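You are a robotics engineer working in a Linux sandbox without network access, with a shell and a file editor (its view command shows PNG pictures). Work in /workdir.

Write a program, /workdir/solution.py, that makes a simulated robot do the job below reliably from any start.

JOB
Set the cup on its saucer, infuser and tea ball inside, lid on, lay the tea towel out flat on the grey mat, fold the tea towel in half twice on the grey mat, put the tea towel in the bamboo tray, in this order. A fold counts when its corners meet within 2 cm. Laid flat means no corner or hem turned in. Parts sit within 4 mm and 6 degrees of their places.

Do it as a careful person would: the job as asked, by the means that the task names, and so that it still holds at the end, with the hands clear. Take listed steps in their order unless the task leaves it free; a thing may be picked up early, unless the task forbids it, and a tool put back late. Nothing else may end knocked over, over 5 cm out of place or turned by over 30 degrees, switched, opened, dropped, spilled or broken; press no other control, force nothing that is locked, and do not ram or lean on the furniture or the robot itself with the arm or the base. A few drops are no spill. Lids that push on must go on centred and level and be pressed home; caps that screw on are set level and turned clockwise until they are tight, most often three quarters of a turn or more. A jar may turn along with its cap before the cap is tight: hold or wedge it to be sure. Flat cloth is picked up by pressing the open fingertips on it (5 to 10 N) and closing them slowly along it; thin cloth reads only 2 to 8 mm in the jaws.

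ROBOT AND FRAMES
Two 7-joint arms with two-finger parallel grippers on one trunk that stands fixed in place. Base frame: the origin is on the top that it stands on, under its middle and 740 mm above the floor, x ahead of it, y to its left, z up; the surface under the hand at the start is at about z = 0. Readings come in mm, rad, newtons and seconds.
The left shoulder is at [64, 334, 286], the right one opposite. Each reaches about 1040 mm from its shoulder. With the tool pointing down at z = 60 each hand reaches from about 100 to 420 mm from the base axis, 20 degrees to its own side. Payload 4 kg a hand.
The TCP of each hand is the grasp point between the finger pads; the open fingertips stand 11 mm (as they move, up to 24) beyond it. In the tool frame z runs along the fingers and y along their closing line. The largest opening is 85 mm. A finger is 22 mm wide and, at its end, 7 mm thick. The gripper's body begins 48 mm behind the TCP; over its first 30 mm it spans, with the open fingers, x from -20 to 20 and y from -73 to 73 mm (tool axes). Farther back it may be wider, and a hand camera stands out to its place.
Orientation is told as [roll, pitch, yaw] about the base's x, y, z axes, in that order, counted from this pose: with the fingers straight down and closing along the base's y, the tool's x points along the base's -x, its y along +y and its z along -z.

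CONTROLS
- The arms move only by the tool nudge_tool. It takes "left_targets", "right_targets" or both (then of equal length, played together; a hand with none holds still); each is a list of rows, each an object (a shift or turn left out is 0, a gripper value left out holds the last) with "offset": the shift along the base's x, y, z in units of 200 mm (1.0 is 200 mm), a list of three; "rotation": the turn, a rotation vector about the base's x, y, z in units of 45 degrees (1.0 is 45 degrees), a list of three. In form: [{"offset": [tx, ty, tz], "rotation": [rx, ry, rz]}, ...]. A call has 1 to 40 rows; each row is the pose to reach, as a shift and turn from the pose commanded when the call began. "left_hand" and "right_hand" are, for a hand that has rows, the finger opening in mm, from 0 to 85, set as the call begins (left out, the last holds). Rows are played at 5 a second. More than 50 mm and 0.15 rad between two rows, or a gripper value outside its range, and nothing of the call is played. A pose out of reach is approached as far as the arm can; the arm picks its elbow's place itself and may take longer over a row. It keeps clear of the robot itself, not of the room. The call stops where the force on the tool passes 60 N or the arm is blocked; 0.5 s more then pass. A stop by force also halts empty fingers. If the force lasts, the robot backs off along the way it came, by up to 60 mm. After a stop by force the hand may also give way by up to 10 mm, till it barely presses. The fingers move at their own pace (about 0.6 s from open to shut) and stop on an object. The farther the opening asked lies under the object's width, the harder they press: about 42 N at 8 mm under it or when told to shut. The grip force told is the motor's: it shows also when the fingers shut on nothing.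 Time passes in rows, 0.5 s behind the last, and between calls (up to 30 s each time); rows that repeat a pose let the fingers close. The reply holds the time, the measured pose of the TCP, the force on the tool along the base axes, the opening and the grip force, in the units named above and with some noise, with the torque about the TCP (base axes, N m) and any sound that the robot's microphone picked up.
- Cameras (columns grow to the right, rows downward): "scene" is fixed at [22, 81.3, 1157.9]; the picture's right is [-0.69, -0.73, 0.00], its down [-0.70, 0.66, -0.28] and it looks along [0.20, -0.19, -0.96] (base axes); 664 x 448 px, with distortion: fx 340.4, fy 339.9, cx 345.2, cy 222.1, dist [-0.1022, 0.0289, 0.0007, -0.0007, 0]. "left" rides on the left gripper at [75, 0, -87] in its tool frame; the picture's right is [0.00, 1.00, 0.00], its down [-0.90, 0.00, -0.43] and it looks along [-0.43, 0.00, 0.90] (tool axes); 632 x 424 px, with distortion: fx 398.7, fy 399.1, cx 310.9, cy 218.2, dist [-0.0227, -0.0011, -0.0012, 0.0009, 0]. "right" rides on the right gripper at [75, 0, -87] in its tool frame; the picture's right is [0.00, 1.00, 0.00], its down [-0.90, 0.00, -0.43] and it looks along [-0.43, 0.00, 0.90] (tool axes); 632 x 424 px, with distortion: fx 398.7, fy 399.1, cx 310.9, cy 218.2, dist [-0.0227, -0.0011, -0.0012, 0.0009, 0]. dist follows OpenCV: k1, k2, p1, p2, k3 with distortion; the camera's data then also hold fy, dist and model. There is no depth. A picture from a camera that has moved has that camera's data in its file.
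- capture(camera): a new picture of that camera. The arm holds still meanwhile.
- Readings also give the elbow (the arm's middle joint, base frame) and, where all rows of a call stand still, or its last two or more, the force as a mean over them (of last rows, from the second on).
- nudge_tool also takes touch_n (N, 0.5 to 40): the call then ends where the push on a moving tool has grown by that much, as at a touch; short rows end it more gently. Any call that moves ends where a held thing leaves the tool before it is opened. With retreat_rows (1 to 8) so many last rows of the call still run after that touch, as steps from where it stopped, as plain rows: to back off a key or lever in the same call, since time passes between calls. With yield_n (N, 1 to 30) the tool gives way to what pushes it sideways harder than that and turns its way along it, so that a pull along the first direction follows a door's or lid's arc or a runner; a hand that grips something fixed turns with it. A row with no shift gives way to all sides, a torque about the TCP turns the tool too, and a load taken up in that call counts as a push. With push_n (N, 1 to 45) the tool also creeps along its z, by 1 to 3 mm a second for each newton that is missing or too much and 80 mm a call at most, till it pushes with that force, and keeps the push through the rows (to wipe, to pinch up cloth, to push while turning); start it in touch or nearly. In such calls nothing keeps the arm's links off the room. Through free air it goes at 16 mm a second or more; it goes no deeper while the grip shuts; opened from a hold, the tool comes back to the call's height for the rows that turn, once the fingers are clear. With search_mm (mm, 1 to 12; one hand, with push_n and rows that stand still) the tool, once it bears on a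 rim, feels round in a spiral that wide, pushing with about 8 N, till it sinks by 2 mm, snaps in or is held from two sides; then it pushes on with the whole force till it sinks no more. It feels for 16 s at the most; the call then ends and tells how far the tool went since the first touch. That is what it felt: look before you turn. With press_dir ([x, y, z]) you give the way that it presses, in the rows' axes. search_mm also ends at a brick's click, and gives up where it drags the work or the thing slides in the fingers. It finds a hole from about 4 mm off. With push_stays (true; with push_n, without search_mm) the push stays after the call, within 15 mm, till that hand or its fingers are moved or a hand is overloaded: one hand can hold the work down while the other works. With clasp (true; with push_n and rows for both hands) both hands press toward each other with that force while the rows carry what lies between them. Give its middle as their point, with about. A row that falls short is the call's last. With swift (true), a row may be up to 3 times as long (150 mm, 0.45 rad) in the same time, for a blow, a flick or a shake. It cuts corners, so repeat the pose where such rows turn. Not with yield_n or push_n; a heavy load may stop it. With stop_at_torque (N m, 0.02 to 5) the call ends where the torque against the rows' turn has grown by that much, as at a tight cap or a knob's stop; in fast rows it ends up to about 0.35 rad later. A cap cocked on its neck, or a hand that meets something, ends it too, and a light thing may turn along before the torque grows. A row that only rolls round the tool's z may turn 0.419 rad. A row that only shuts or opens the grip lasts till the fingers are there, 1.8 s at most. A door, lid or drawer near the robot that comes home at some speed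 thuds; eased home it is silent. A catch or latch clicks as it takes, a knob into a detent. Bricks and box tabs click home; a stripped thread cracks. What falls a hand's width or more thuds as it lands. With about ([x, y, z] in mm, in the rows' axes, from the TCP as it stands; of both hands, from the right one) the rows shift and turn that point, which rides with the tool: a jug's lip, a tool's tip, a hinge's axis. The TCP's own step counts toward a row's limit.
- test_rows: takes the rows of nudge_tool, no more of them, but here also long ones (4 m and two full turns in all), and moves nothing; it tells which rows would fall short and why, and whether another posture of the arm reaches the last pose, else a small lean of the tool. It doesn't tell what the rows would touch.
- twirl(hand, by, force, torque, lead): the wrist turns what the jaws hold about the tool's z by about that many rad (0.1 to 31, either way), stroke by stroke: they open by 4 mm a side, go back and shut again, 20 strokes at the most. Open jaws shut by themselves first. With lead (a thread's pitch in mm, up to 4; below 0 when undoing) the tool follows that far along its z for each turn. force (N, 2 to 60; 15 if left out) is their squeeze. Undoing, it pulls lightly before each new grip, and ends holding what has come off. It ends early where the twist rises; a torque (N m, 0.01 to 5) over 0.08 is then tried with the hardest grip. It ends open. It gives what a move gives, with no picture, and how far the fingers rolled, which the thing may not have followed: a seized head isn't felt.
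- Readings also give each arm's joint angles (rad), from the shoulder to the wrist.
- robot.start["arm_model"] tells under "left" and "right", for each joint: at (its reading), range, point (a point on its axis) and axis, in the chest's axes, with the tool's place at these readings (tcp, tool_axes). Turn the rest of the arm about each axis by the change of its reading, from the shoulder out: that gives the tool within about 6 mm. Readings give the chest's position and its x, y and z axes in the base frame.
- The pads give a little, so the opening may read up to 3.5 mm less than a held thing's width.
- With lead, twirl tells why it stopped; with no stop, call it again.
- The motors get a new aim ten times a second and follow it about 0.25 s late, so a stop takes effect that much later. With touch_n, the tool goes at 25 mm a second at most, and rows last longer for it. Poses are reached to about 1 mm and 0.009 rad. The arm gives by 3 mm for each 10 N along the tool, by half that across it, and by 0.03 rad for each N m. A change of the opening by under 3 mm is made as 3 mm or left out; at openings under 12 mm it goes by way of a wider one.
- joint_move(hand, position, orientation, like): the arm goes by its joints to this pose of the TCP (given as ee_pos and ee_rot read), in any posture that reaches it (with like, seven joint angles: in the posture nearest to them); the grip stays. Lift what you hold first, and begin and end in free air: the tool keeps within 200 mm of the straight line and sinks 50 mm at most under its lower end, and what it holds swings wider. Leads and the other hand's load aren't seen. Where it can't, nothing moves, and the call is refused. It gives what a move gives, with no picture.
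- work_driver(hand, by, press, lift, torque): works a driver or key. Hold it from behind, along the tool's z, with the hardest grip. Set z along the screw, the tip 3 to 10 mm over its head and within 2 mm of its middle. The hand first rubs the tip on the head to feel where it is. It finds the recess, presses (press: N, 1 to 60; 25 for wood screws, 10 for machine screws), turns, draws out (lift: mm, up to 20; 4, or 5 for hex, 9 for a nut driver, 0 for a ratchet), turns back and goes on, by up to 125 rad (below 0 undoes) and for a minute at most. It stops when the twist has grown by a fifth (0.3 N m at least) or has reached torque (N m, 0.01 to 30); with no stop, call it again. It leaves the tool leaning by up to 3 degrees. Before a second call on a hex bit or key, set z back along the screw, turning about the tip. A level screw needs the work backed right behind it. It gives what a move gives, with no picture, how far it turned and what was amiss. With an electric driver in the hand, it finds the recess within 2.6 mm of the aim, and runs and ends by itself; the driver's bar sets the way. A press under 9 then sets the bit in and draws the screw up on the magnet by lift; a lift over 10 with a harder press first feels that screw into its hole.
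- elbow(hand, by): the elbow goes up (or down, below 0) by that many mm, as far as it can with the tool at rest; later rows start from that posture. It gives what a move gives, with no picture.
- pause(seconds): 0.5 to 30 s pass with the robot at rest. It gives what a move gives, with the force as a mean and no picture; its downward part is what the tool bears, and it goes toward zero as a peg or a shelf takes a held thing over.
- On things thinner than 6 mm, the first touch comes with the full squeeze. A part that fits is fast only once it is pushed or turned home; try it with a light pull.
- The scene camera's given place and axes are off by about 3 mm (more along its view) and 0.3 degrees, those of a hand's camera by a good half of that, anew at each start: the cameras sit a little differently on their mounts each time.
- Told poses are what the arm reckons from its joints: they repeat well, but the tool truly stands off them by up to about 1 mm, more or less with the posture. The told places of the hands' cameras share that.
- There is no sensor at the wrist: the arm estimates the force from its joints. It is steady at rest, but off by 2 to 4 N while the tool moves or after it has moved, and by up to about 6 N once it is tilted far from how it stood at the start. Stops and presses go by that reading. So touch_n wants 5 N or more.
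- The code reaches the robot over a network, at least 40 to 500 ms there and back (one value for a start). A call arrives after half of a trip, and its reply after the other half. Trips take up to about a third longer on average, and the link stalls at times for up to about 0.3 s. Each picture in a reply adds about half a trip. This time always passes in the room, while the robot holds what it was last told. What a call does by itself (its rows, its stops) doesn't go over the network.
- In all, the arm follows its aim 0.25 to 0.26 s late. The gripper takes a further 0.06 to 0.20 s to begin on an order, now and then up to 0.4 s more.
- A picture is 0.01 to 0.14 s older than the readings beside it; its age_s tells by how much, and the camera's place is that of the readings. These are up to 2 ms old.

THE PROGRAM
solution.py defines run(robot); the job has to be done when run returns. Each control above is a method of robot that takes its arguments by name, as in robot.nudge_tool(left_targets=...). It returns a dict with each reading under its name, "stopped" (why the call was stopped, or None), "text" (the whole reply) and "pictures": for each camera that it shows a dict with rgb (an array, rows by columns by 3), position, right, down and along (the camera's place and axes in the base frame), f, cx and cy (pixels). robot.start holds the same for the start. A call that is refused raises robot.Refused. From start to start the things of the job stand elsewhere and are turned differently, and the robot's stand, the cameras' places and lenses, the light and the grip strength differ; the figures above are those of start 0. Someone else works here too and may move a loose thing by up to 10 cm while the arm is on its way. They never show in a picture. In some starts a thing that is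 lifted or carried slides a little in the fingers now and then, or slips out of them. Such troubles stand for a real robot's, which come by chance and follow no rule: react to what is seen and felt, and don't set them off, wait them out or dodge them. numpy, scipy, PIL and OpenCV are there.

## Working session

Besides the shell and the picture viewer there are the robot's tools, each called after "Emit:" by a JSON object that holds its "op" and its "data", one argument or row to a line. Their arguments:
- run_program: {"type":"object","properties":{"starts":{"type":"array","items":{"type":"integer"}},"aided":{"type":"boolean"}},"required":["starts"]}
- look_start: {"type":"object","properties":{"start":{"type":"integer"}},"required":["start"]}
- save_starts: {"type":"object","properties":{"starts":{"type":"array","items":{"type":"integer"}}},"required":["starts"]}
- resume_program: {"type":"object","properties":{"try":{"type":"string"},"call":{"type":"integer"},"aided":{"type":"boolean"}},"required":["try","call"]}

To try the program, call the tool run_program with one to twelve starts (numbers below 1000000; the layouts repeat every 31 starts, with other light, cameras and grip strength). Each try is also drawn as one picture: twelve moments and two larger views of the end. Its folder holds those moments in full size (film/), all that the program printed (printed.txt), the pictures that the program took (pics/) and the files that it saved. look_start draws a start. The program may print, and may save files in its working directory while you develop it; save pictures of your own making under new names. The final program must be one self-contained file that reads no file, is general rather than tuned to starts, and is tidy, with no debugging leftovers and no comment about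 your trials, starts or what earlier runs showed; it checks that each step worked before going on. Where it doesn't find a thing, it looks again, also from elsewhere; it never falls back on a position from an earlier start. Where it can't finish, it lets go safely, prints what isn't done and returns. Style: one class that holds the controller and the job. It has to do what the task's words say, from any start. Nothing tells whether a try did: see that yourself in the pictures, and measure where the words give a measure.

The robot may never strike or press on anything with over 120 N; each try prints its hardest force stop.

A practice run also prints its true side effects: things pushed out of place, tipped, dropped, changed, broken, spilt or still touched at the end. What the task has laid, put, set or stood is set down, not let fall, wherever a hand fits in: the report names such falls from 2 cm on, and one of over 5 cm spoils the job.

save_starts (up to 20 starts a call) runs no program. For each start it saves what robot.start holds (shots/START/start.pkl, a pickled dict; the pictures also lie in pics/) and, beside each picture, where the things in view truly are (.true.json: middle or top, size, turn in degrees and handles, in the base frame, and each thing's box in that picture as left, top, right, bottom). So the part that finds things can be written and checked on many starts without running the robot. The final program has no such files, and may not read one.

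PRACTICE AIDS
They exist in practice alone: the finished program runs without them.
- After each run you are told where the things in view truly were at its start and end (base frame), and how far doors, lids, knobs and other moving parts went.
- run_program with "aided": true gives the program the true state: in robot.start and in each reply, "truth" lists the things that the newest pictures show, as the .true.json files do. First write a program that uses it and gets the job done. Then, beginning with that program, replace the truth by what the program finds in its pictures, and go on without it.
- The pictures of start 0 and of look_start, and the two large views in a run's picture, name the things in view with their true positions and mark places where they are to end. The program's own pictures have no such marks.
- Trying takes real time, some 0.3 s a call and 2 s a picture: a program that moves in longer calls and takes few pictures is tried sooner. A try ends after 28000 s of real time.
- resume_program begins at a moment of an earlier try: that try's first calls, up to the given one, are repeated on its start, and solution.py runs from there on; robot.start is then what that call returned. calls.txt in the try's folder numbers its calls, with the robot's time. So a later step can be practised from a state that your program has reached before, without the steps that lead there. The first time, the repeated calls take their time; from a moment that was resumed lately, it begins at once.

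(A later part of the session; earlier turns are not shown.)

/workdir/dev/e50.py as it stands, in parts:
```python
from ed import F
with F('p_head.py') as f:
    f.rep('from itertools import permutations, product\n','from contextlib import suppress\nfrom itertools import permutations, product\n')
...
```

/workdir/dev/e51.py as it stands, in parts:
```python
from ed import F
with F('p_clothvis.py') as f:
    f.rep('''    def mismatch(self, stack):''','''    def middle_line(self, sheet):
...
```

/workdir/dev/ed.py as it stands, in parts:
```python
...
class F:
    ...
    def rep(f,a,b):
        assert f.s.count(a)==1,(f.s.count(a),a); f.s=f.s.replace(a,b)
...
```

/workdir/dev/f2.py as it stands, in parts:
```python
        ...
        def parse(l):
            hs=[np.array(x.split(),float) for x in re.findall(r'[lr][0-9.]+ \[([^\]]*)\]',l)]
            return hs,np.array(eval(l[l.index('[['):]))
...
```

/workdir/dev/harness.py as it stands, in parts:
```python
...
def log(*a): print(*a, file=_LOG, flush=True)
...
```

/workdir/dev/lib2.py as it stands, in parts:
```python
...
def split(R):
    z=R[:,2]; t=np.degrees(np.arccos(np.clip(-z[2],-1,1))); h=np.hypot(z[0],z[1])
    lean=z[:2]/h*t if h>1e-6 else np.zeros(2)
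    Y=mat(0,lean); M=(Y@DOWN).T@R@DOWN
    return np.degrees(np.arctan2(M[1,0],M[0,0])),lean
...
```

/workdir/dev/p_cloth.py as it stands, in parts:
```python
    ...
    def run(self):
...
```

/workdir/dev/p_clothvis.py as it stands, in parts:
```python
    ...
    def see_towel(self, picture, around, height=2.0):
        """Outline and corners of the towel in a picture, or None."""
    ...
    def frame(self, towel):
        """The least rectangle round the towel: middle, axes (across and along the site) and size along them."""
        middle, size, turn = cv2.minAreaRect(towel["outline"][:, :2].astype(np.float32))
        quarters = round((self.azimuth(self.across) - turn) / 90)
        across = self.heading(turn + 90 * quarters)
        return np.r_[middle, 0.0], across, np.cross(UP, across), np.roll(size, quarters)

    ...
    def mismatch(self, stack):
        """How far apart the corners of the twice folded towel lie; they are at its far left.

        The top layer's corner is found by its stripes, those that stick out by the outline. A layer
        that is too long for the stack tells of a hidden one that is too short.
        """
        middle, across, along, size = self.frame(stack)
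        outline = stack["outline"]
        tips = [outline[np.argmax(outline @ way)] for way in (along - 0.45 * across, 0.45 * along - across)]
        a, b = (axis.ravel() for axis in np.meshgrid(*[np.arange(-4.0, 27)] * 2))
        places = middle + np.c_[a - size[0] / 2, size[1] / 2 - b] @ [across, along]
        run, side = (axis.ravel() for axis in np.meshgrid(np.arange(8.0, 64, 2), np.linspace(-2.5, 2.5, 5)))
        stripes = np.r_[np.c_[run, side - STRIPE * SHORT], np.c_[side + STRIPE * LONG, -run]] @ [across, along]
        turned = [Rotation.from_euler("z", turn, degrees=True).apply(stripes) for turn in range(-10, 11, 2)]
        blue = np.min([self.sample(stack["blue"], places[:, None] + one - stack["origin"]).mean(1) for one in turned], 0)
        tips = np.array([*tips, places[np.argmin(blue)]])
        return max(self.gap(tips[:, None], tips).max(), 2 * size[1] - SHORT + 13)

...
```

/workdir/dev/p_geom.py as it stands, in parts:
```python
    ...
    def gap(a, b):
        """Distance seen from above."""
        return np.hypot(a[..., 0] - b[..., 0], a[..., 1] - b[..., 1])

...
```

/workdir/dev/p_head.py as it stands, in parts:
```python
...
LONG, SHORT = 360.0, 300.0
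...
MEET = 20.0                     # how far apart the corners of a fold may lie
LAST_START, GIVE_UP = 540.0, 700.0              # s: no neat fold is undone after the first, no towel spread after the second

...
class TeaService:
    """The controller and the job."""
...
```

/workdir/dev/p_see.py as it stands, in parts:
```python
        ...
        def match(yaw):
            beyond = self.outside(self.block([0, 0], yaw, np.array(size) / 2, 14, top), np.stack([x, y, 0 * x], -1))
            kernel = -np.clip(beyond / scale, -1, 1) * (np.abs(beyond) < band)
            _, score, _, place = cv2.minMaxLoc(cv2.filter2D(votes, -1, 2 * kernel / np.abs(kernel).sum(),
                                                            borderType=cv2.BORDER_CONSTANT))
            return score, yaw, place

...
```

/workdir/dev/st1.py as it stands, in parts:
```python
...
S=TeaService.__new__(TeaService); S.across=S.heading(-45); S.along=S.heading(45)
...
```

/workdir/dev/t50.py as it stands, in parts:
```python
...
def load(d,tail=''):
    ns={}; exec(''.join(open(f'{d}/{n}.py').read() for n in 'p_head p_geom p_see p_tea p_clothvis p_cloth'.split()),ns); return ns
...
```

```bash
cd /workdir/dev; sed -n 276,392p p_cloth.py; grep -n "truth" p_*.py; cat s2.sh; cat st5.py | head -40
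```

```text
                self.catch_flap(hand, easiest(hand, choices))
            if hand not in self.holding:
                point = corner + max(cut - 5, 0) * diagonal - 16 * side * along
                choices = next(filter(None, (self.pinch_poses(hand, point + depth * edge, along) for depth in (14, 24, 36))), None)
                if not choices:
                    raise Trouble("the hem is out of reach")
                poses[hand] = easiest(hand, choices)
        if poses:
            self.pinch(poses)

    def drag_by_corner(self, towel):
        """Hang the towel from its likeliest corner in the right hand and draw it out over the mat."""
        start, end = self.site_point(-120, 130, 480), self.site_point(265, -235, 8)
        choices = []
        for tip in towel["tips"]:
            turn = self.wrapped(self.azimuth(start - end) - self.azimuth(tip["sides"][0] + tip["sides"][1]))
            merit = 150 * tip["odds"] - 2 * max(0, self.outside(self.mat, tip["point"]) + 20) + self.random.uniform(0, 80)
            for cost, pose in self.tip_pinches("right", tip):
                yaw = self.make_pose("right", (start + end) / 2, pose[3] + turn)[3]
                choices.append((cost + self.strain("right", yaw, (start, end)) - merit, pose, yaw))
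        if not choices:
            raise Trouble("no part of the towel is in reach")
        _, pose, yaw = min(choices, key=lambda choice: choice[0])
        self.pinch({"right": pose}, towel.get("pinch", PINCH))
        above = np.r_[(pose[:2] + self.site[:2]) / 2, 440]
        self.carry({"right": [self.raised("right", 200), np.r_[above, (pose[3] + yaw) / 2, 0, 0], np.r_[start, yaw, 0, 0]]})
        self.carry({"right": np.r_[end, yaw, 0, 0]})

    def second_corner(self, hand):
        """A pinch for the free hand: best a corner a short hem away from the held one.

        The left hand, which begins, may also take the far end; the right one takes a corner that trails.
        """
        view = (self.site_point(25, -30), 180, 570) if hand == "left" else (self.site_point(70, 40), 215, 450)
        towel = self.look_at_towel(hand, *view)
        held, choices = self.pose(OTHER[hand]), []
        for tip in towel["tips"] if towel else []:
            line = (tip["point"] - held[:3]) * (1 if hand == "right" else -1)
            distance = self.gap(tip["point"], held)
            if hand == "left":
                merit = 2 * distance + 300 * (tip["score"] > 0.8 and distance < LONG)
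            elif line @ self.along > 110 and distance < LONG + 15:
                merit = -2 * abs(distance - SHORT + 20)
            else:
                continue
            turn = self.azimuth(self.across) - self.azimuth(line)
            merit += 100 * tip["odds"]
            choices += [(cost + self.strain(hand, pose[3] + turn, self.hem_stations(hand)) - merit, pose)
                        for cost, pose in self.tip_pinches(hand, tip, self.unit(held[:3] - tip["point"]))
                        if distance > 160 and self.between_hands((pose, held), PINCH) > 30]
        if not choices:
            raise Trouble("no second corner is in reach")
        return min(choices, key=lambda choice: choice[0])[1]

    def flaws(self, towel):
        """How far the outline falls short at each corner of a towel that lies almost open on its site, or None."""
        _, across, _, size = self.frame(towel)
        if np.abs(size - [SHORT, LONG]).max() > 35 or across @ self.across < 0.94 or towel["area"] < 0.9 * size.prod():
            return None
        return self.gap(self.corners(towel)[:, None], towel["outline"]).min(1)

    def lies_flat(self, towel, slack):
        """Whether the towel lies open on its site, with no corner or hem turned in by more than the slack."""
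        middle, across, _, _ = self.frame(towel)
        offset, outline = middle - self.site, towel["outline"]
        if (self.flaws(towel) is None or across @ self.across < 0.98 or abs(offset @ self.across) > 35
                or offset @ self.along < -50 or self.outside(self.mat, outline).max() > 4):
            return False
        corners = self.corners(towel)
        sides = self.gap(corners, np.roll(corners, -1, 0))
        border = np.linspace(corners, np.roll(corners, -1, 0), 12, endpoint=False).reshape(-1, 1, 3)
        return (self.gap(border, outline).min(1).max() < slack
                and (sides - [SHORT, LONG, SHORT, LONG]).reshape(2, 2).mean(0).min() > -15)

    def stroke_corners(self, corners, middle, floor=0.0):
        """Stroke one corner with each of the given hands outward and press it down, so that it does not stand up."""
        strokes = {}
        for hand, corner in corners.items():
            outward = self.unit(corner - middle)
            choices = [pose for closing in (outward, np.cross(UP, outward))
                       for pose in self.pinch_poses(hand, corner - 8 * outward, closing, 0)]
            if choices:
                pose = min(choices, key=lambda pose: abs(self.twist(hand, pose) - 180) + 9 * abs(pose[4]))
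                strokes[hand] = [self.shifted(pose, (floor + high) * UP - back * outward)
                                 for back, high in ((38, 13), (14, 8), (2, 4), (0, 0), (0, 0), (0, 16))]
        if strokes:
            self.approach({hand: stroke[0] for hand, stroke in strokes.items()}, 0)
            self.move(strokes, step=9, rigid=True)
            self.move({hand: self.way_up(hand) for hand in strokes})

    def smooth_corners(self, towel):
        """Stroke all corners of the open towel; returns how it then lies."""
        corners = self.corners(towel)
        for pair in (corners[:2], corners[:1:-1]):
            self.stroke_corners(dict(zip(HANDS, pair)), corners.mean(0))
        return self.survey_towel(self.site_point(0, 5))

    def spread_towel(self, towel):
        """Lay the towel out flat on its site; returns how it lies.

        It is laid again by a hem for as long as that helps, else it is shaken out from one corner. Laying
        it by the far hem turns it over, which brings a corner that was turned under to the top. It is also
        turned over while it lies out of square in the sense that the two folds would add to.
        """
        best, patience, side, turns = 0.0, 0, -1, 3
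        while self.state["time_s"] < GIVE_UP:
            if self.lies_flat(towel, NEARLY):
                if not turns or self.shear(towel) < 0.3:
                    towel = self.smooth_corners(towel)
                if turns and self.flaws(towel) is not None and self.shear(towel) > 0:
                    best, side, turns = 0.0, -1, turns - 1
                elif self.lies_flat(towel, FLAT):
                    return towel
            share, flaws = towel["area"] / (LONG * SHORT), self.flaws(towel)
            best, patience = (share, 4) if share > best + 0.02 else (best, patience - 1)
            try:
                if flaws is not None and patience > 0:
for d in /workdir/runs/$1_*; do echo "== ${d##*/} $(grep -h '^real' $d/log.txt) $(grep -h '^DONE' $d/log.txt)"; grep -hE "near\?|FLAT\?|>> (take_open_hem|drag_by|lay_by_hem|lay_for|best_hem)|TRUE|CLAMP|EST|SLIP|!! |<< pull" $d/log.txt | sed -E 's/ +near\? (True|False).*shear ([-0-9.]+).*/near\1 \2/; s/ +FLAT\? (True|False).*shear ([-0-9.]+).*/FLAT\1 \2/; s/True/+/; s/False/-/; s/>> take_open_hem/hem/; s/>> drag_by_corner/drag/; s/>> best_hem_hold/b/; s/>> lay_by_hem.*/lay/; s/>> lay_for.*/next/; s/<< pull_taut ([0-9]+).*/\1/; s/ +TRUE ([a-z_]+) spread ([0-9]+).*/[\1 \2]/; s/ +CLAMP .* w ([0-9.]+) off (.*)/clamp w\1 \2/; s/ +EST/est/; s/ +SLIP/slip/; s/!! trouble (.{0,25}).*/!\1/' | tr '\n' ';' | cut -c1-1100; echo; done
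from st1 import *
rows=[]
for d in sorted(glob.glob('/workdir/runs/142_start*')):
    L=open(d+'/log.txt').read().split('\n'); ims=[]
    for l in L:
        m=re.match(r' +seen (\d+)',l)
        if m: k=int(m.group(1))
        m=re.match(r' +TRUE (\w+) spread (\d+)',l)
        if m and m.group(1)!='fold_once':
            p=pickle.load(open(glob.glob(f'{d}/v{k:02d}_*.pkl')[0],'rb')); t=S.see_towel(p['picture'],p['around'],10); mid,ac,al,sz=S.frame(t); sc=1.35 if sz[0]>250 else .95
            x,y=np.meshgrid(np.arange(-125,125)*sc,-np.arange(-100,100)*sc)
            im=S.sample(p['picture']['rgb'],S.project(p['picture'],mid+x[...,None]*ac+y[...,None]*al+10*UP))[:,:,::-1].copy()
            im=np.clip(im*(200/np.percentile(im,95)),0,255).astype(np.uint8)
            for c in p['cs']: cv2.circle(im,(int((c-mid)@ac/sc+125),int(100-(c-mid)@al/sc)),2,(0,0,255) if c[2]<p['cs'][:,2].max() else (0,255,0),-1)
            cv2.putText(im,f'{d[-3:]} {m.group(2)}',(4,192),0,.45,(0,255,255),1); ims.append(im)
    if ims: rows.append(np.hstack((ims+[ims[0]*0]*6)[:6]))
cv2.imwrite('o.png',np.vstack(rows))
```

```bash
cd /workdir/runs; grep -h -i -E "size|fill|est" 142_start175/printed.txt | head -20; ls 142_start175 | head -30
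```

```text
calls.txt
film
film.png
log.txt
pics
printed.txt
solution.py
v01_10.pkl
v01_10.png
v02_12.pkl
v02_12.png
v03_20.pkl
v03_20.png
v04_32.pkl
v04_32.png
v05_44.pkl
v05_44.png
v06_58.pkl
v06_58.png
v07_68.pkl
v07_68.png
v08_81.pkl
v08_81.png
v09_91.pkl
v09_91.png
v10_93.pkl
v10_93.png
v11_95.pkl
v11_95.png
v12_115.pkl
```

```bash
cd /workdir/dev; cat > st6.py <<'E'
from st1 import *
for d in sorted(glob.glob('/workdir/runs/14[012]_start*')):
    try: L=open(d+'/log.txt').read().split('\n')
    except: continue
    for l in L:
        m=re.match(r' +seen (\d+)',l)
        if m: k=int(m.group(1))
        m=re.match(r' +TRUE (\w+) spread (\d+)',l)
        if m and m.group(1) in('fold_again','lay_in_tray'):
            try:
                p=pickle.load(open(glob.glob(f'{d}/v{k:02d}_*.pkl')[0],'rb')); t=S.see_towel(p['picture'],p['around'],10 if m.group(1)=='fold_again' else 14); mid,ac,al,sz=S.frame(t)
                print(d[-12:],m.group(1),'true',m.group(2),'est %.1f'%S.mismatch(t),'size',sz.round(),'fill %.3f'%(t['area']/sz.prod()))
            except Exception as e: print(d,'err',e)
E
timeout 60 python st6.py 2>&1 | sort -k4 -n | tail -70
```

```text
140_start155 fold_again true 7 est 13.7 size [180. 150.] fill 0.959
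140_start155 lay_in_tray true 7 est 6.5 size [176. 147.] fill 0.953
141_start195 fold_again true 8 est 11.3 size [177. 149.] fill 0.955
141_start190 fold_again true 9 est 13.6 size [181. 150.] fill 0.940
141_start189 fold_again true 10 est 12.4 size [181. 150.] fill 0.951
141_start195 lay_in_tray true 10 est 4.5 size [175. 145.] fill 0.951
141_start189 lay_in_tray true 11 est 7.1 size [178. 145.] fill 0.956
141_start199 lay_in_tray true 11 est 4.1 size [176. 146.] fill 0.954
141_start204 lay_in_tray true 11 est 5.0 size [176. 145.] fill 0.965
141_start190 lay_in_tray true 12 est 4.4 size [182. 146.] fill 0.936
140_start134 lay_in_tray true 13 est 7.5 size [175. 147.] fill 0.962
141_start199 fold_again true 14 est 15.5 size [183. 151.] fill 0.940
141_start200 lay_in_tray true 14 est 13.9 size [178. 150.] fill 0.943
141_start204 fold_again true 14 est 10.7 size [180. 149.] fill 0.952
140_start134 fold_again true 15 est 16.6 size [179. 149.] fill 0.946
141_start200 fold_again true 15 est 15.8 size [183. 149.] fill 0.948
140_start183 fold_again true 16 est 9.2 size [179. 147.] fill 0.936
141_start215 fold_again true 17 est 15.8 size [183. 151.] fill 0.932
140_start157 fold_again true 18 est 17.5 size [187. 151.] fill 0.924
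141_start211 fold_again true 18 est 19.8 size [184. 150.] fill 0.947
141_start215 lay_in_tray true 19 est 16.8 size [181. 151.] fill 0.935
140_start125 lay_in_tray true 20 est 18.1 size [178. 153.] fill 0.943
140_start145 lay_in_tray true 20 est 10.4 size [177. 149.] fill 0.948
140_start157 lay_in_tray true 20 est 17.9 size [180. 152.] fill 0.932
141_start209 fold_again true 21 est 27.9 size [191. 157.] fill 0.905
140_start131 lay_in_tray true 22 est 19.9 size [179. 153.] fill 0.932
140_start175 fold_again true 22 est 21.9 size [183. 151.] fill 0.932
140_start175 lay_in_tray true 22 est 19.2 size [176. 152.] fill 0.937
141_start215 fold_again true 22 est 22.4 size [186. 151.] fill 0.923
140_start131 fold_again true 23 est 22.1 size [185. 151.] fill 0.931
141_start197 fold_again true 23 est 26.9 size [184. 153.] fill 0.944
140_start125 fold_again true 24 est 24.1 size [183. 156.] fill 0.918
140_start145 fold_again true 24 est 22.7 size [187. 152.] fill 0.924
141_start202 fold_again true 25 est 9.7 size [179. 148.] fill 0.955
140_start163 lay_in_tray true 26 est 23.7 size [182. 150.] fill 0.941
140_start163 fold_again true 28 est 31.7 size [191. 152.] fill 0.927
141_start192 fold_again true 28 est 22.7 size [185. 155.] fill 0.920
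141_start209 lay_in_tray true 28 est 21.3 size [190. 154.] fill 0.876
140_start183 lay_in_tray true 31 est 31.3 size [184. 146.] fill 0.890
141_start202 lay_in_tray true 31 est 13.4 size [174. 148.] fill 0.945
140_start180 fold_again true 55 est 40.5 size [214. 164.] fill 0.829
```

```bash
cd /workdir/dev; python - <<'E'
from ed import F
with F('p_head.py') as f:
    f.rep("LAST_START, GIVE_UP = 540.0, 700.0              # s: no neat fold is undone after the first, no towel spread after the second",
          "\n# The times (s) after which a folded towel is no longer undone, and after which spreading is given up.\nLAST_START, GIVE_UP = 800.0, 990.0")
with F('p_clothvis.py') as f:
    f.rep("""        The top layer's corner is found by its stripes, those that stick out by the outline. A layer
        that is too long for the stack tells of a hidden one that is too short.
""","""        The top layer's corner is found by its stripes, those that stick out by the outline. A layer
        that is too long for the stack tells of a hidden one that is too short, and an outline that
        leaves much of its rectangle empty tells of one that lies askew.
""")
    f.rep("return max(self.gap(tips[:, None], tips).max(), 2 * size[1] - SHORT + 13)",
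          "return max(self.gap(tips[:, None], tips).max(), 2 * size[1] - SHORT + 13, 400 * (0.95 - stack[\"area\"] / size.prod()))")
E
cat > fin.sh <<'E'
cd /workdir/dev; cat p_head.py p_geom.py p_see.py p_tea.py p_clothvis.py p_cloth.py > ../solution.py
printf '\n\ndef run(robot):\n    TeaService(robot).run()\n' >> ../solution.py
python -m py_compile ../solution.py && echo compiled
E
bash fin.sh; cd ..; python -m pyflakes solution.py 2>&1 | head; tail -12 solution.py; grep -n -B2 "# -----" solution.py | head -60; grep -nE "open\(|pickle|imwrite|truth|V\(|probe" solution.py
python - <<'E'
import re,ast
s=open('/workdir/solution.py').read()
t=ast.parse(s)
cls=[n for n in t.body if isinstance(n,ast.ClassDef) and n.name=='TeaService'][0]
defs={n.name for n in cls.body if isinstance(n,ast.FunctionDef)}
attrs={n.attr for n in ast.walk(cls) if isinstance(n,ast.Attribute) and isinstance(n.value,ast.Name) and n.value.id=='self' and isinstance(n.ctx,ast.Store)}
used={n.attr for n in ast.walk(cls) if isinstance(n,ast.Attribute) and isinstance(n.value,ast.Name) and n.value.id=='self' and isinstance(n.ctx,ast.Load)}
print('undefined',used-defs-attrs,'unused',defs-used)
import builtins,symtable
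g={}; exec(compile(s,'s','exec'),g)
def walk(tb):
    for sy in tb.get_symbols():
        if sy.is_global() and sy.is_referenced() and sy.get_name() not in g and not hasattr(builtins,sy.get_name()): print('missing',sy.get_name())
    for c in tb.get_children(): walk(c)
walk(symtable.symtable(s,'s','exec'))
print([k for k in g if k.isupper() and len(re.findall(r'\b'+k+r'\b',s))<2])
E
cat dev/z3.py
```

```text
compiled
python3.13: No module named pyflakes
            jobs.pop(0)
            self.put_towel_away()
            print("The towel is in the tray.")
        except Trouble as trouble:
            print(f"Not done: {'; '.join(jobs)} ({trouble}).")
        with suppress(Trouble):
            self.put_down_towel()
            self.move({hand: self.retire(hand) for hand in HANDS})


def run(robot):
    TeaService(robot).run()
91-        print(f"Trying again: {trouble}.")
92-
93:    # ------------------------------------------------------------------ geometry
--
170-        return pose + np.r_[shift, 0.0, 0.0, 0.0]
171-
172:    # -------------------------------------------------------------------- motion
--
287-                self.command("elbow", hand=hand, by=200)
288-
289:    # ------------------------------------------------------------- keeping clear
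--
354-        return [self.way_up(hand), self.rest_pose(hand)]
355-
356:    # ------------------------------------------------------------------- cameras
--
428-        return self.capture(hand)
429-
430:    # --------------------------------------------------------------- seeing things
--
517-        return foot + ray * (floor - foot[2]) / ray[2]
518-
519:    # ---------------------------------------------------------- finding the things
--
569-        self.edge = LONG / 2 + 16 + 20
570-
571:    # ------------------------------------------------------------------ the tea set
--
726-        raise Trouble(f"the {ORDER[len(self.stacked)]} does not stay in its place")
727-
728:    # ---------------------------------------------------------- seeing the towel
--
857-        return tip
858-
859:    # ------------------------------------------------------- looking at the towel
--
886-        return towel
887-
888:    # --------------------------------------------------------- pinching the towel
--
996-            self.move({hand: self.retire(hand)})
997-
998:    # -------------------------------------------------------- spreading the towel
--
1264-        raise Trouble("the towel does not lie flat")
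1265-
1266:    # ---------------------------------------------------------- folding the towel
--
1441-        return self.settle("left", self.site_point(shift, 85), 400, 0)
1442-
1443:    # --------------------------------------------------- putting the towel away
--
1458-        return stack
1459-
1460:    # -------------------------------------------------------------------- the job
undefined set() unused {'run', '__init__'}
[]
def experiment(s):
    s.run(); log('DONE',s.state['time_s']); print('DONE',s.state['time_s'])
```

```bash
cd /workdir/dev; cat mk.sh; for f in $(grep -o "[a-z_0-9]*\.py" mk.sh | sort -u | grep -v "^p_" | grep -v solution); do echo "## $f"; cat $f | cut -c1-200 | head -110; done; cat p_tea.py | tail -75
```

```text
cd /workdir/dev; cat p_head.py p_geom.py p_see.py p_tea.py p_clothvis.py p_cloth.py $(ls p_more*.py 2>/dev/null) harness.py site_truth.py $1 > ../solution.py; python3 -m py_compile ../solution.py; date
## .py
## harness.py


import time, os, pickle, traceback
np.set_printoptions(suppress=True, precision=1, linewidth=200)
_LOG = open('log.txt', 'w')
def log(*a): print(*a, file=_LOG, flush=True)
_Q = np.sqrt(.5)
def UV(p): return np.array([_Q*(p[0]-p[1]), _Q*(p[0]+p[1]), p[2]])
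def WW(u, v, z=0): return np.array([_Q*(u+v), _Q*(v-u), z])
class Dev(TeaService):
    def __init__(s, robot):
        s.n = 0; s.tr = robot.start.get('truth'); s.k = 0; s.things = {}; s.T0=time.time()
        s.note_truth(robot.start)
        super().__init__(robot)
        if 'left_ee_pos' not in s.state: s.command('pause', seconds=.5)
    def note_truth(s, r):
        for x in r.get('truth') or []: s.things[x['name']] = x
    def command(s, name, **k):
        t = time.time(); r = super().command(name, **k); s.n += 1; s.note_truth(r)
        if name == 'capture':
            x = s.things.get('tea towel')
            log(f'#{s.n} cap', k['camera'], *([[UV(c).round().astype(int).tolist() for c in x['own_corners']], x['lies_open'], x['top_z']] if x and r.get('truth') else []))
        else:
            ex = [l[:90] for l in r['text'].split('\n') if not l.startswith(('left', 'right', 'chest', 'time'))]
            hs = [h for h in HANDS if h+'_targets' in k or k.get('hand') == h]
            if name in ('joint_move', 'elbow'): ex.append(r[k['hand']+'_joint angles'])
            log(f"#{s.n} t={r.get('time_s')}", name if name!='nudge_tool' else '', *[f"{h[0].upper()}{UV(s.pose(h))} tw{s.twist(h,s.pose(h)):.0f} {s.pose(h)[4:].round()} w{s.width(h)} F{np.array(r[h+'
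        return r
    def move(s, *a, **k):
        r = super().move(*a, **k)
        if r == 'fell short': log('   FELL SHORT', {h: UV(np.atleast_2d(p)[-1]) for h, p in a[0].items()}, {h: s.state[h+'_joint angles'] for h in a[0]})
        return r
    def see_towel(s, picture, around, *a, **k):
        t = super().see_towel(picture, around, *a, **k); s.k += 1
        if t:
            im, seen, org = s.top_view(picture, "rgb", [t['centre'][0], t['centre'][1], 2], 270)
            im = im[:, :, ::-1].copy(); im[~seen] //= 2
            px = lambda p: tuple((p-org)[:2].round().astype(int).tolist())
            x = s.things.get('tea towel'); cs = np.array(x['own_corners']) if x else np.zeros((0, 3))
            for c in cs: cv2.circle(im, px(c), 6, (0, 0, 255), 1)
            im = im[::-1].copy()
            for tip in t['tips']:
                q = px(tip['point']); q = (q[0], im.shape[0]-1-q[1]); cv2.circle(im, q, 2, (0, 255, 0), -1)
                if tip['odds'] > -1.2: cv2.putText(im, f"{tip['odds']:.1f}", q, 0, .6, (0, 255, 255), 2)
            cv2.imwrite(f'v{s.k:02d}_{s.n}.png', im)
            pickle.dump(dict(picture={k: v for k, v in picture.items() if k != 'tones'}, around=around, cs=cs, open=x and x['lies_open']), open(f'v{s.k:02d}_{s.n}.pkl', 'wb'))
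            log('   seen', s.k, 'whole', t['whole'], 'area %.3f' % (t['area']/LONG/SHORT), [(UV(p['point'])[:2].round().astype(int).tolist(), round(float(p['score']), 2)) for p in t['tips'] if p['scor
        return t
    def truth_site(s):
        T = {x['name']: x for x in pickle.load(open('/workdir/dev/truths.pkl', 'rb'))[int(os.getcwd().split('start')[-1]) % 31]}
        s.across = s.heading(-45); s.along = s.heading(45)
        s.mat = s.block(T['grey mat']['top'], 135, (430, 270), 0, 0)
        s.tray = s.block(T['bamboo tray']['centre'], T['bamboo tray']['yaw'], (120, 120), 18, 28)
        c = np.mean([T[n]['centre'] for n in ('tall tea cup', 'tea ball')], 0); sa = np.array(T['wooden saucer']['centre'])
        lo = max(UV(sa)[0]+52, UV(c)[0]+115); hi = UV(s.tray['centre'])[0]-124
        s.site = WW((lo+hi)/2, UV(s.mat['centre'])[1]+270-196); log('site', UV(s.site))
        s.tea_tray = s.block(c, T['tall tea cup']['yaw'], (100, 100), 10, 14); s.feet = {'saucer': sa*[1,1,0], 'lid': np.r_[sa[:2], 79]}
        s.mat_edge = (s.mat['centre']-s.site)@s.along+270; s.edge = s.mat_edge+20; s.free_side = (s.tea_tray['centre']-s.site)@s.across+110
        import json; s.grey = s.grey or {}
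    def check_fold(s, t, w, *a):
        import sys; who = sys._getframe(1).f_code.co_name
        if t: f = s.frame(t); log('   fold size', f[3], 'fill %.3f' % (t['area']/f[3].prod()), 'at', UV(f[0]), 'az %.1f' % s.azimuth(f[1]))
        x = s.things.get('tea towel')
        if x and s.tr and t:
            c = np.array(x['own_corners'])[getattr(s, 'roles', [0,1,2,3])]; e = np.linalg.norm(c[:, None]-c[None], axis=-1)
            if who == 'fold_once' or w[0] > 250: d = np.array([c[0]-c[1], c[3]-c[2]])@np.array([f[1], f[2], UP]).T; m = max(e[0, 1], e[2, 3])
            else: B = [f[1], -f[2]]; d = (c-c.mean(0)*[1,1,0])@np.array(B+[UP]).T; m = e.max()
            log('   TRUE', who, 'spread', round(m), d.T.round().astype(int).tolist(), x['lies_open'], x['top_z'])
        return super().check_fold(t, w, *a)
    def lies_flat(s, t, slack):
        r = super().lies_flat(t, slack); x = s.things.get('tea towel')
        if s.state['time_s'] > getattr(s, 'LIMIT', 1e9) and slack != FLAT: raise Trouble('time')
        if t['area'] > .85*LONG*SHORT:
            f = s.frame(t); c = s.corners(t); true = ''
            if x and s.tr:
                cs = np.array(x['own_corners']); k = [np.argmin(s.gap(cs, p)) for p in c]; s.roles = [k[i] for i in (3, 0, 1, 2)]
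                true = ' '.join('%d/%d' % ((p-cs[i])@s.unit(p-f[0]), cs[i][2]) for p, i in zip(c, k))
            log('   FLAT?' if slack == FLAT else '   near?', r, x and x['lies_open'], s.gap(c, np.roll(c, -1, 0)).round(), UV(f[0]-s.site)[:2].round(), 'az %.0f' % s.azimuth(f[1]), 'shear %.1f' % (57.
        return r
    def see_part(s, picture, name, near, reach, loose=False):
        N = {'saucer':'wooden saucer','cup':'tall tea cup','infuser':'tea infuser','ball':'tea ball','lid':'tea cup lid'}
        r = super().see_part(picture, name, near, reach, loose); x = s.things.get(N[name])
        log('   see', name, reach, 'at', r[0], 'tilt %.1f match %.2f' % r[1:], 'err', x and r[0]-np.r_[x['centre'][:2], x['centre'][2]-PARTS[name]['height']/2], x and x['tilt'])
        return r
    def plan_site(s):
        super().plan_site(); log('site', UV(s.site), 'az %.1f' % s.azimuth(s.across), 'mat', UV(s.mat['centre']), 'tray', UV(s.tray['centre']), s.tray['yaw'])
    def clamp_hems(s, hems):
        super().clamp_hems(hems); x = s.things.get('tea towel')
        if x and s.tr: c = np.array(x['own_corners'])[getattr(s, 'roles', [0,1,2,3])]; log('   CLAMP', UV(s.pose('left')), 'w', s.width('left'), 'off', np.array([UV(s.pose('left'))[0]-UV(c[k].mean(0))
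    def middle_line(s, t):
        r = super().middle_line(t); log('   LINE', UV(r[0]), UV(r[1])); return r
    def slip(s, t):
        r = super().slip(t); log('   SLIP %.1f' % r); return r
    def mismatch(s, t):
        r = super().mismatch(t); log('   EST %.1f' % r); return r
    def note(s, t): log('!! trouble', t); print(round(s.state['time_s']), str(t)[:70])
def traced(*names):
    for n in names:
        def wrap(f, n=n):
            def g(s, *a, **k):
                log('>>', n, *[x for x in a if isinstance(x, (str, int, float))]); r = f(s, *a, **k)
                if isinstance(r, (bool, float, np.floating, np.bool_)): log('<<', n, r)
                return r
            return g
        if hasattr(Dev, n): setattr(Dev, n, wrap(getattr(Dev, n)))
def run(robot):
    s = Dev(robot)
    try: experiment(s)
    except Exception: log(traceback.format_exc()); print('EXC', traceback.format_exc()[-300:])
    log('real', round(time.time()-s.T0))
## site_truth.py

            raise Trouble(f"the {name} sits badly in the fingers")
        self.note_place(base, np.r_[target[:2], self.feet[base][2]])
        offset = Rotation.from_rotvec(-tilt * picture["right"], degrees=True).apply(foot - pose[:3])
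        return np.r_[target + height * UP - offset, pose[3], pose[4] + tilt, pose[5]], offset

    def set_down(self, name, offset):
        """Carry the held part over its base and lower it until it is felt to sit."""
        base, height, slack = PARTS[name]["seat"]
        rise = PARTS[base]["height"] - height
        seated = np.r_[self.seat(name) - offset, self.pose("left")[3:]]
        self.go({"left": self.way_over(self.shifted(seated, (rise + 26) * UP), name, -offset[2])}, step=28, rigid=True)
        for _ in range(3):
            seated, offset = self.line_up(name, offset)
            aim = self.shifted(seated, 0.8 * self.heading(seated[3]))
            self.go({"left": [self.shifted(aim, (rise + above) * UP) for above in (20, 7)]}, step=15, rigid=True)
            if slack is None:
                # The fingers do not fit into the infuser: they stop at its rim.
                self.move({"left": self.shifted(aim, (rise - PARTS[name]["grip"][0]) * UP)}, step=4, rigid=True, touch_n=5)
                return self.release(name)
            self.move({"left": self.shifted(aim, -5 * UP)}, step=4, rigid=True, touch_n=5)
            if self.pose("left")[2] < seated[2] + slack:
                return self.release(name)
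            self.go({"left": self.shifted(self.pose("left"), (seated[2] + rise + 26 - self.pose("left")[2]) * UP)},
                    step=10, rigid=True)
        raise Trouble(f"the {name} does not go onto the {base}")

    def put_back(self, name, offset):
        """Stand a part that is still in the fingers where it was picked up."""
        if self.width("left") > PARTS[name]["grip"][1] - 8:
            back = np.r_[self.feet[name] - offset, self.pose("left")[3:]]
            self.move({"left": self.way_over(self.shifted(back, 20 * UP), name, -offset[2])}, step=28)
            self.move({"left": self.shifted(back, -6 * UP)}, step=4, touch_n=5)
        self.release(name)

    def check_stack(self):
        """Look from above at the stack, and strike off the parts at its top that are not in their places.

        One that stands there askew is taken up from there again; one that is gone is looked for.
        """
        picture = self.look("left", self.feet["saucer"] * [1, 1, 0] + 70 * UP, 165, 240)
        saucer = self.spot_part(picture, "saucer", self.feet["saucer"], 110, 0.15)
        if saucer is not None:
            self.note_place("saucer", saucer)
        while self.stacked:
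            name = self.stacked[-1]
            seat, play = self.seat(name), 15 if name == "ball" else 3.5
            foot, _, match = self.see_part(picture, name, seat, 25)
            if match > (0.5 if name == "lid" else 0.25) and abs(foot[2] - seat[2]) < play + 7:
                ray = foot + PARTS[name]["edges"][0][1] * UP - picture["position"]
                self.feet[name] = foot + ray * (seat[2] - foot[2]) / ray[2]
                if self.gap(foot, seat) > play:
                    self.note(f"the {self.stacked.pop()} sits askew")
                break
            self.note(f"the {self.stacked.pop()} is not in its place")
            del self.feet[name]
        if saucer is None or len(self.feet) < len(PARTS):
            self.find_parts()

    def assemble(self):
        """Stack the parts in their order; one that does not go in is put back and gripped anew."""
        self.find_parts()
        for _ in range(3 * len(ORDER)):
            name = ORDER[len(self.stacked)]
            offset = self.pick_up(name)
            try:
                self.set_down(name, offset)
                self.feet[name] = self.seat(name)
                self.stacked.append(name)
            except Trouble as trouble:
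                self.note(trouble)
                self.put_back(name, offset)
            self.check_stack()
            if len(self.stacked) == len(ORDER):
                return
        raise Trouble(f"the {ORDER[len(self.stacked)]} does not stay in its place")
cat: .py: No such file or directory
```

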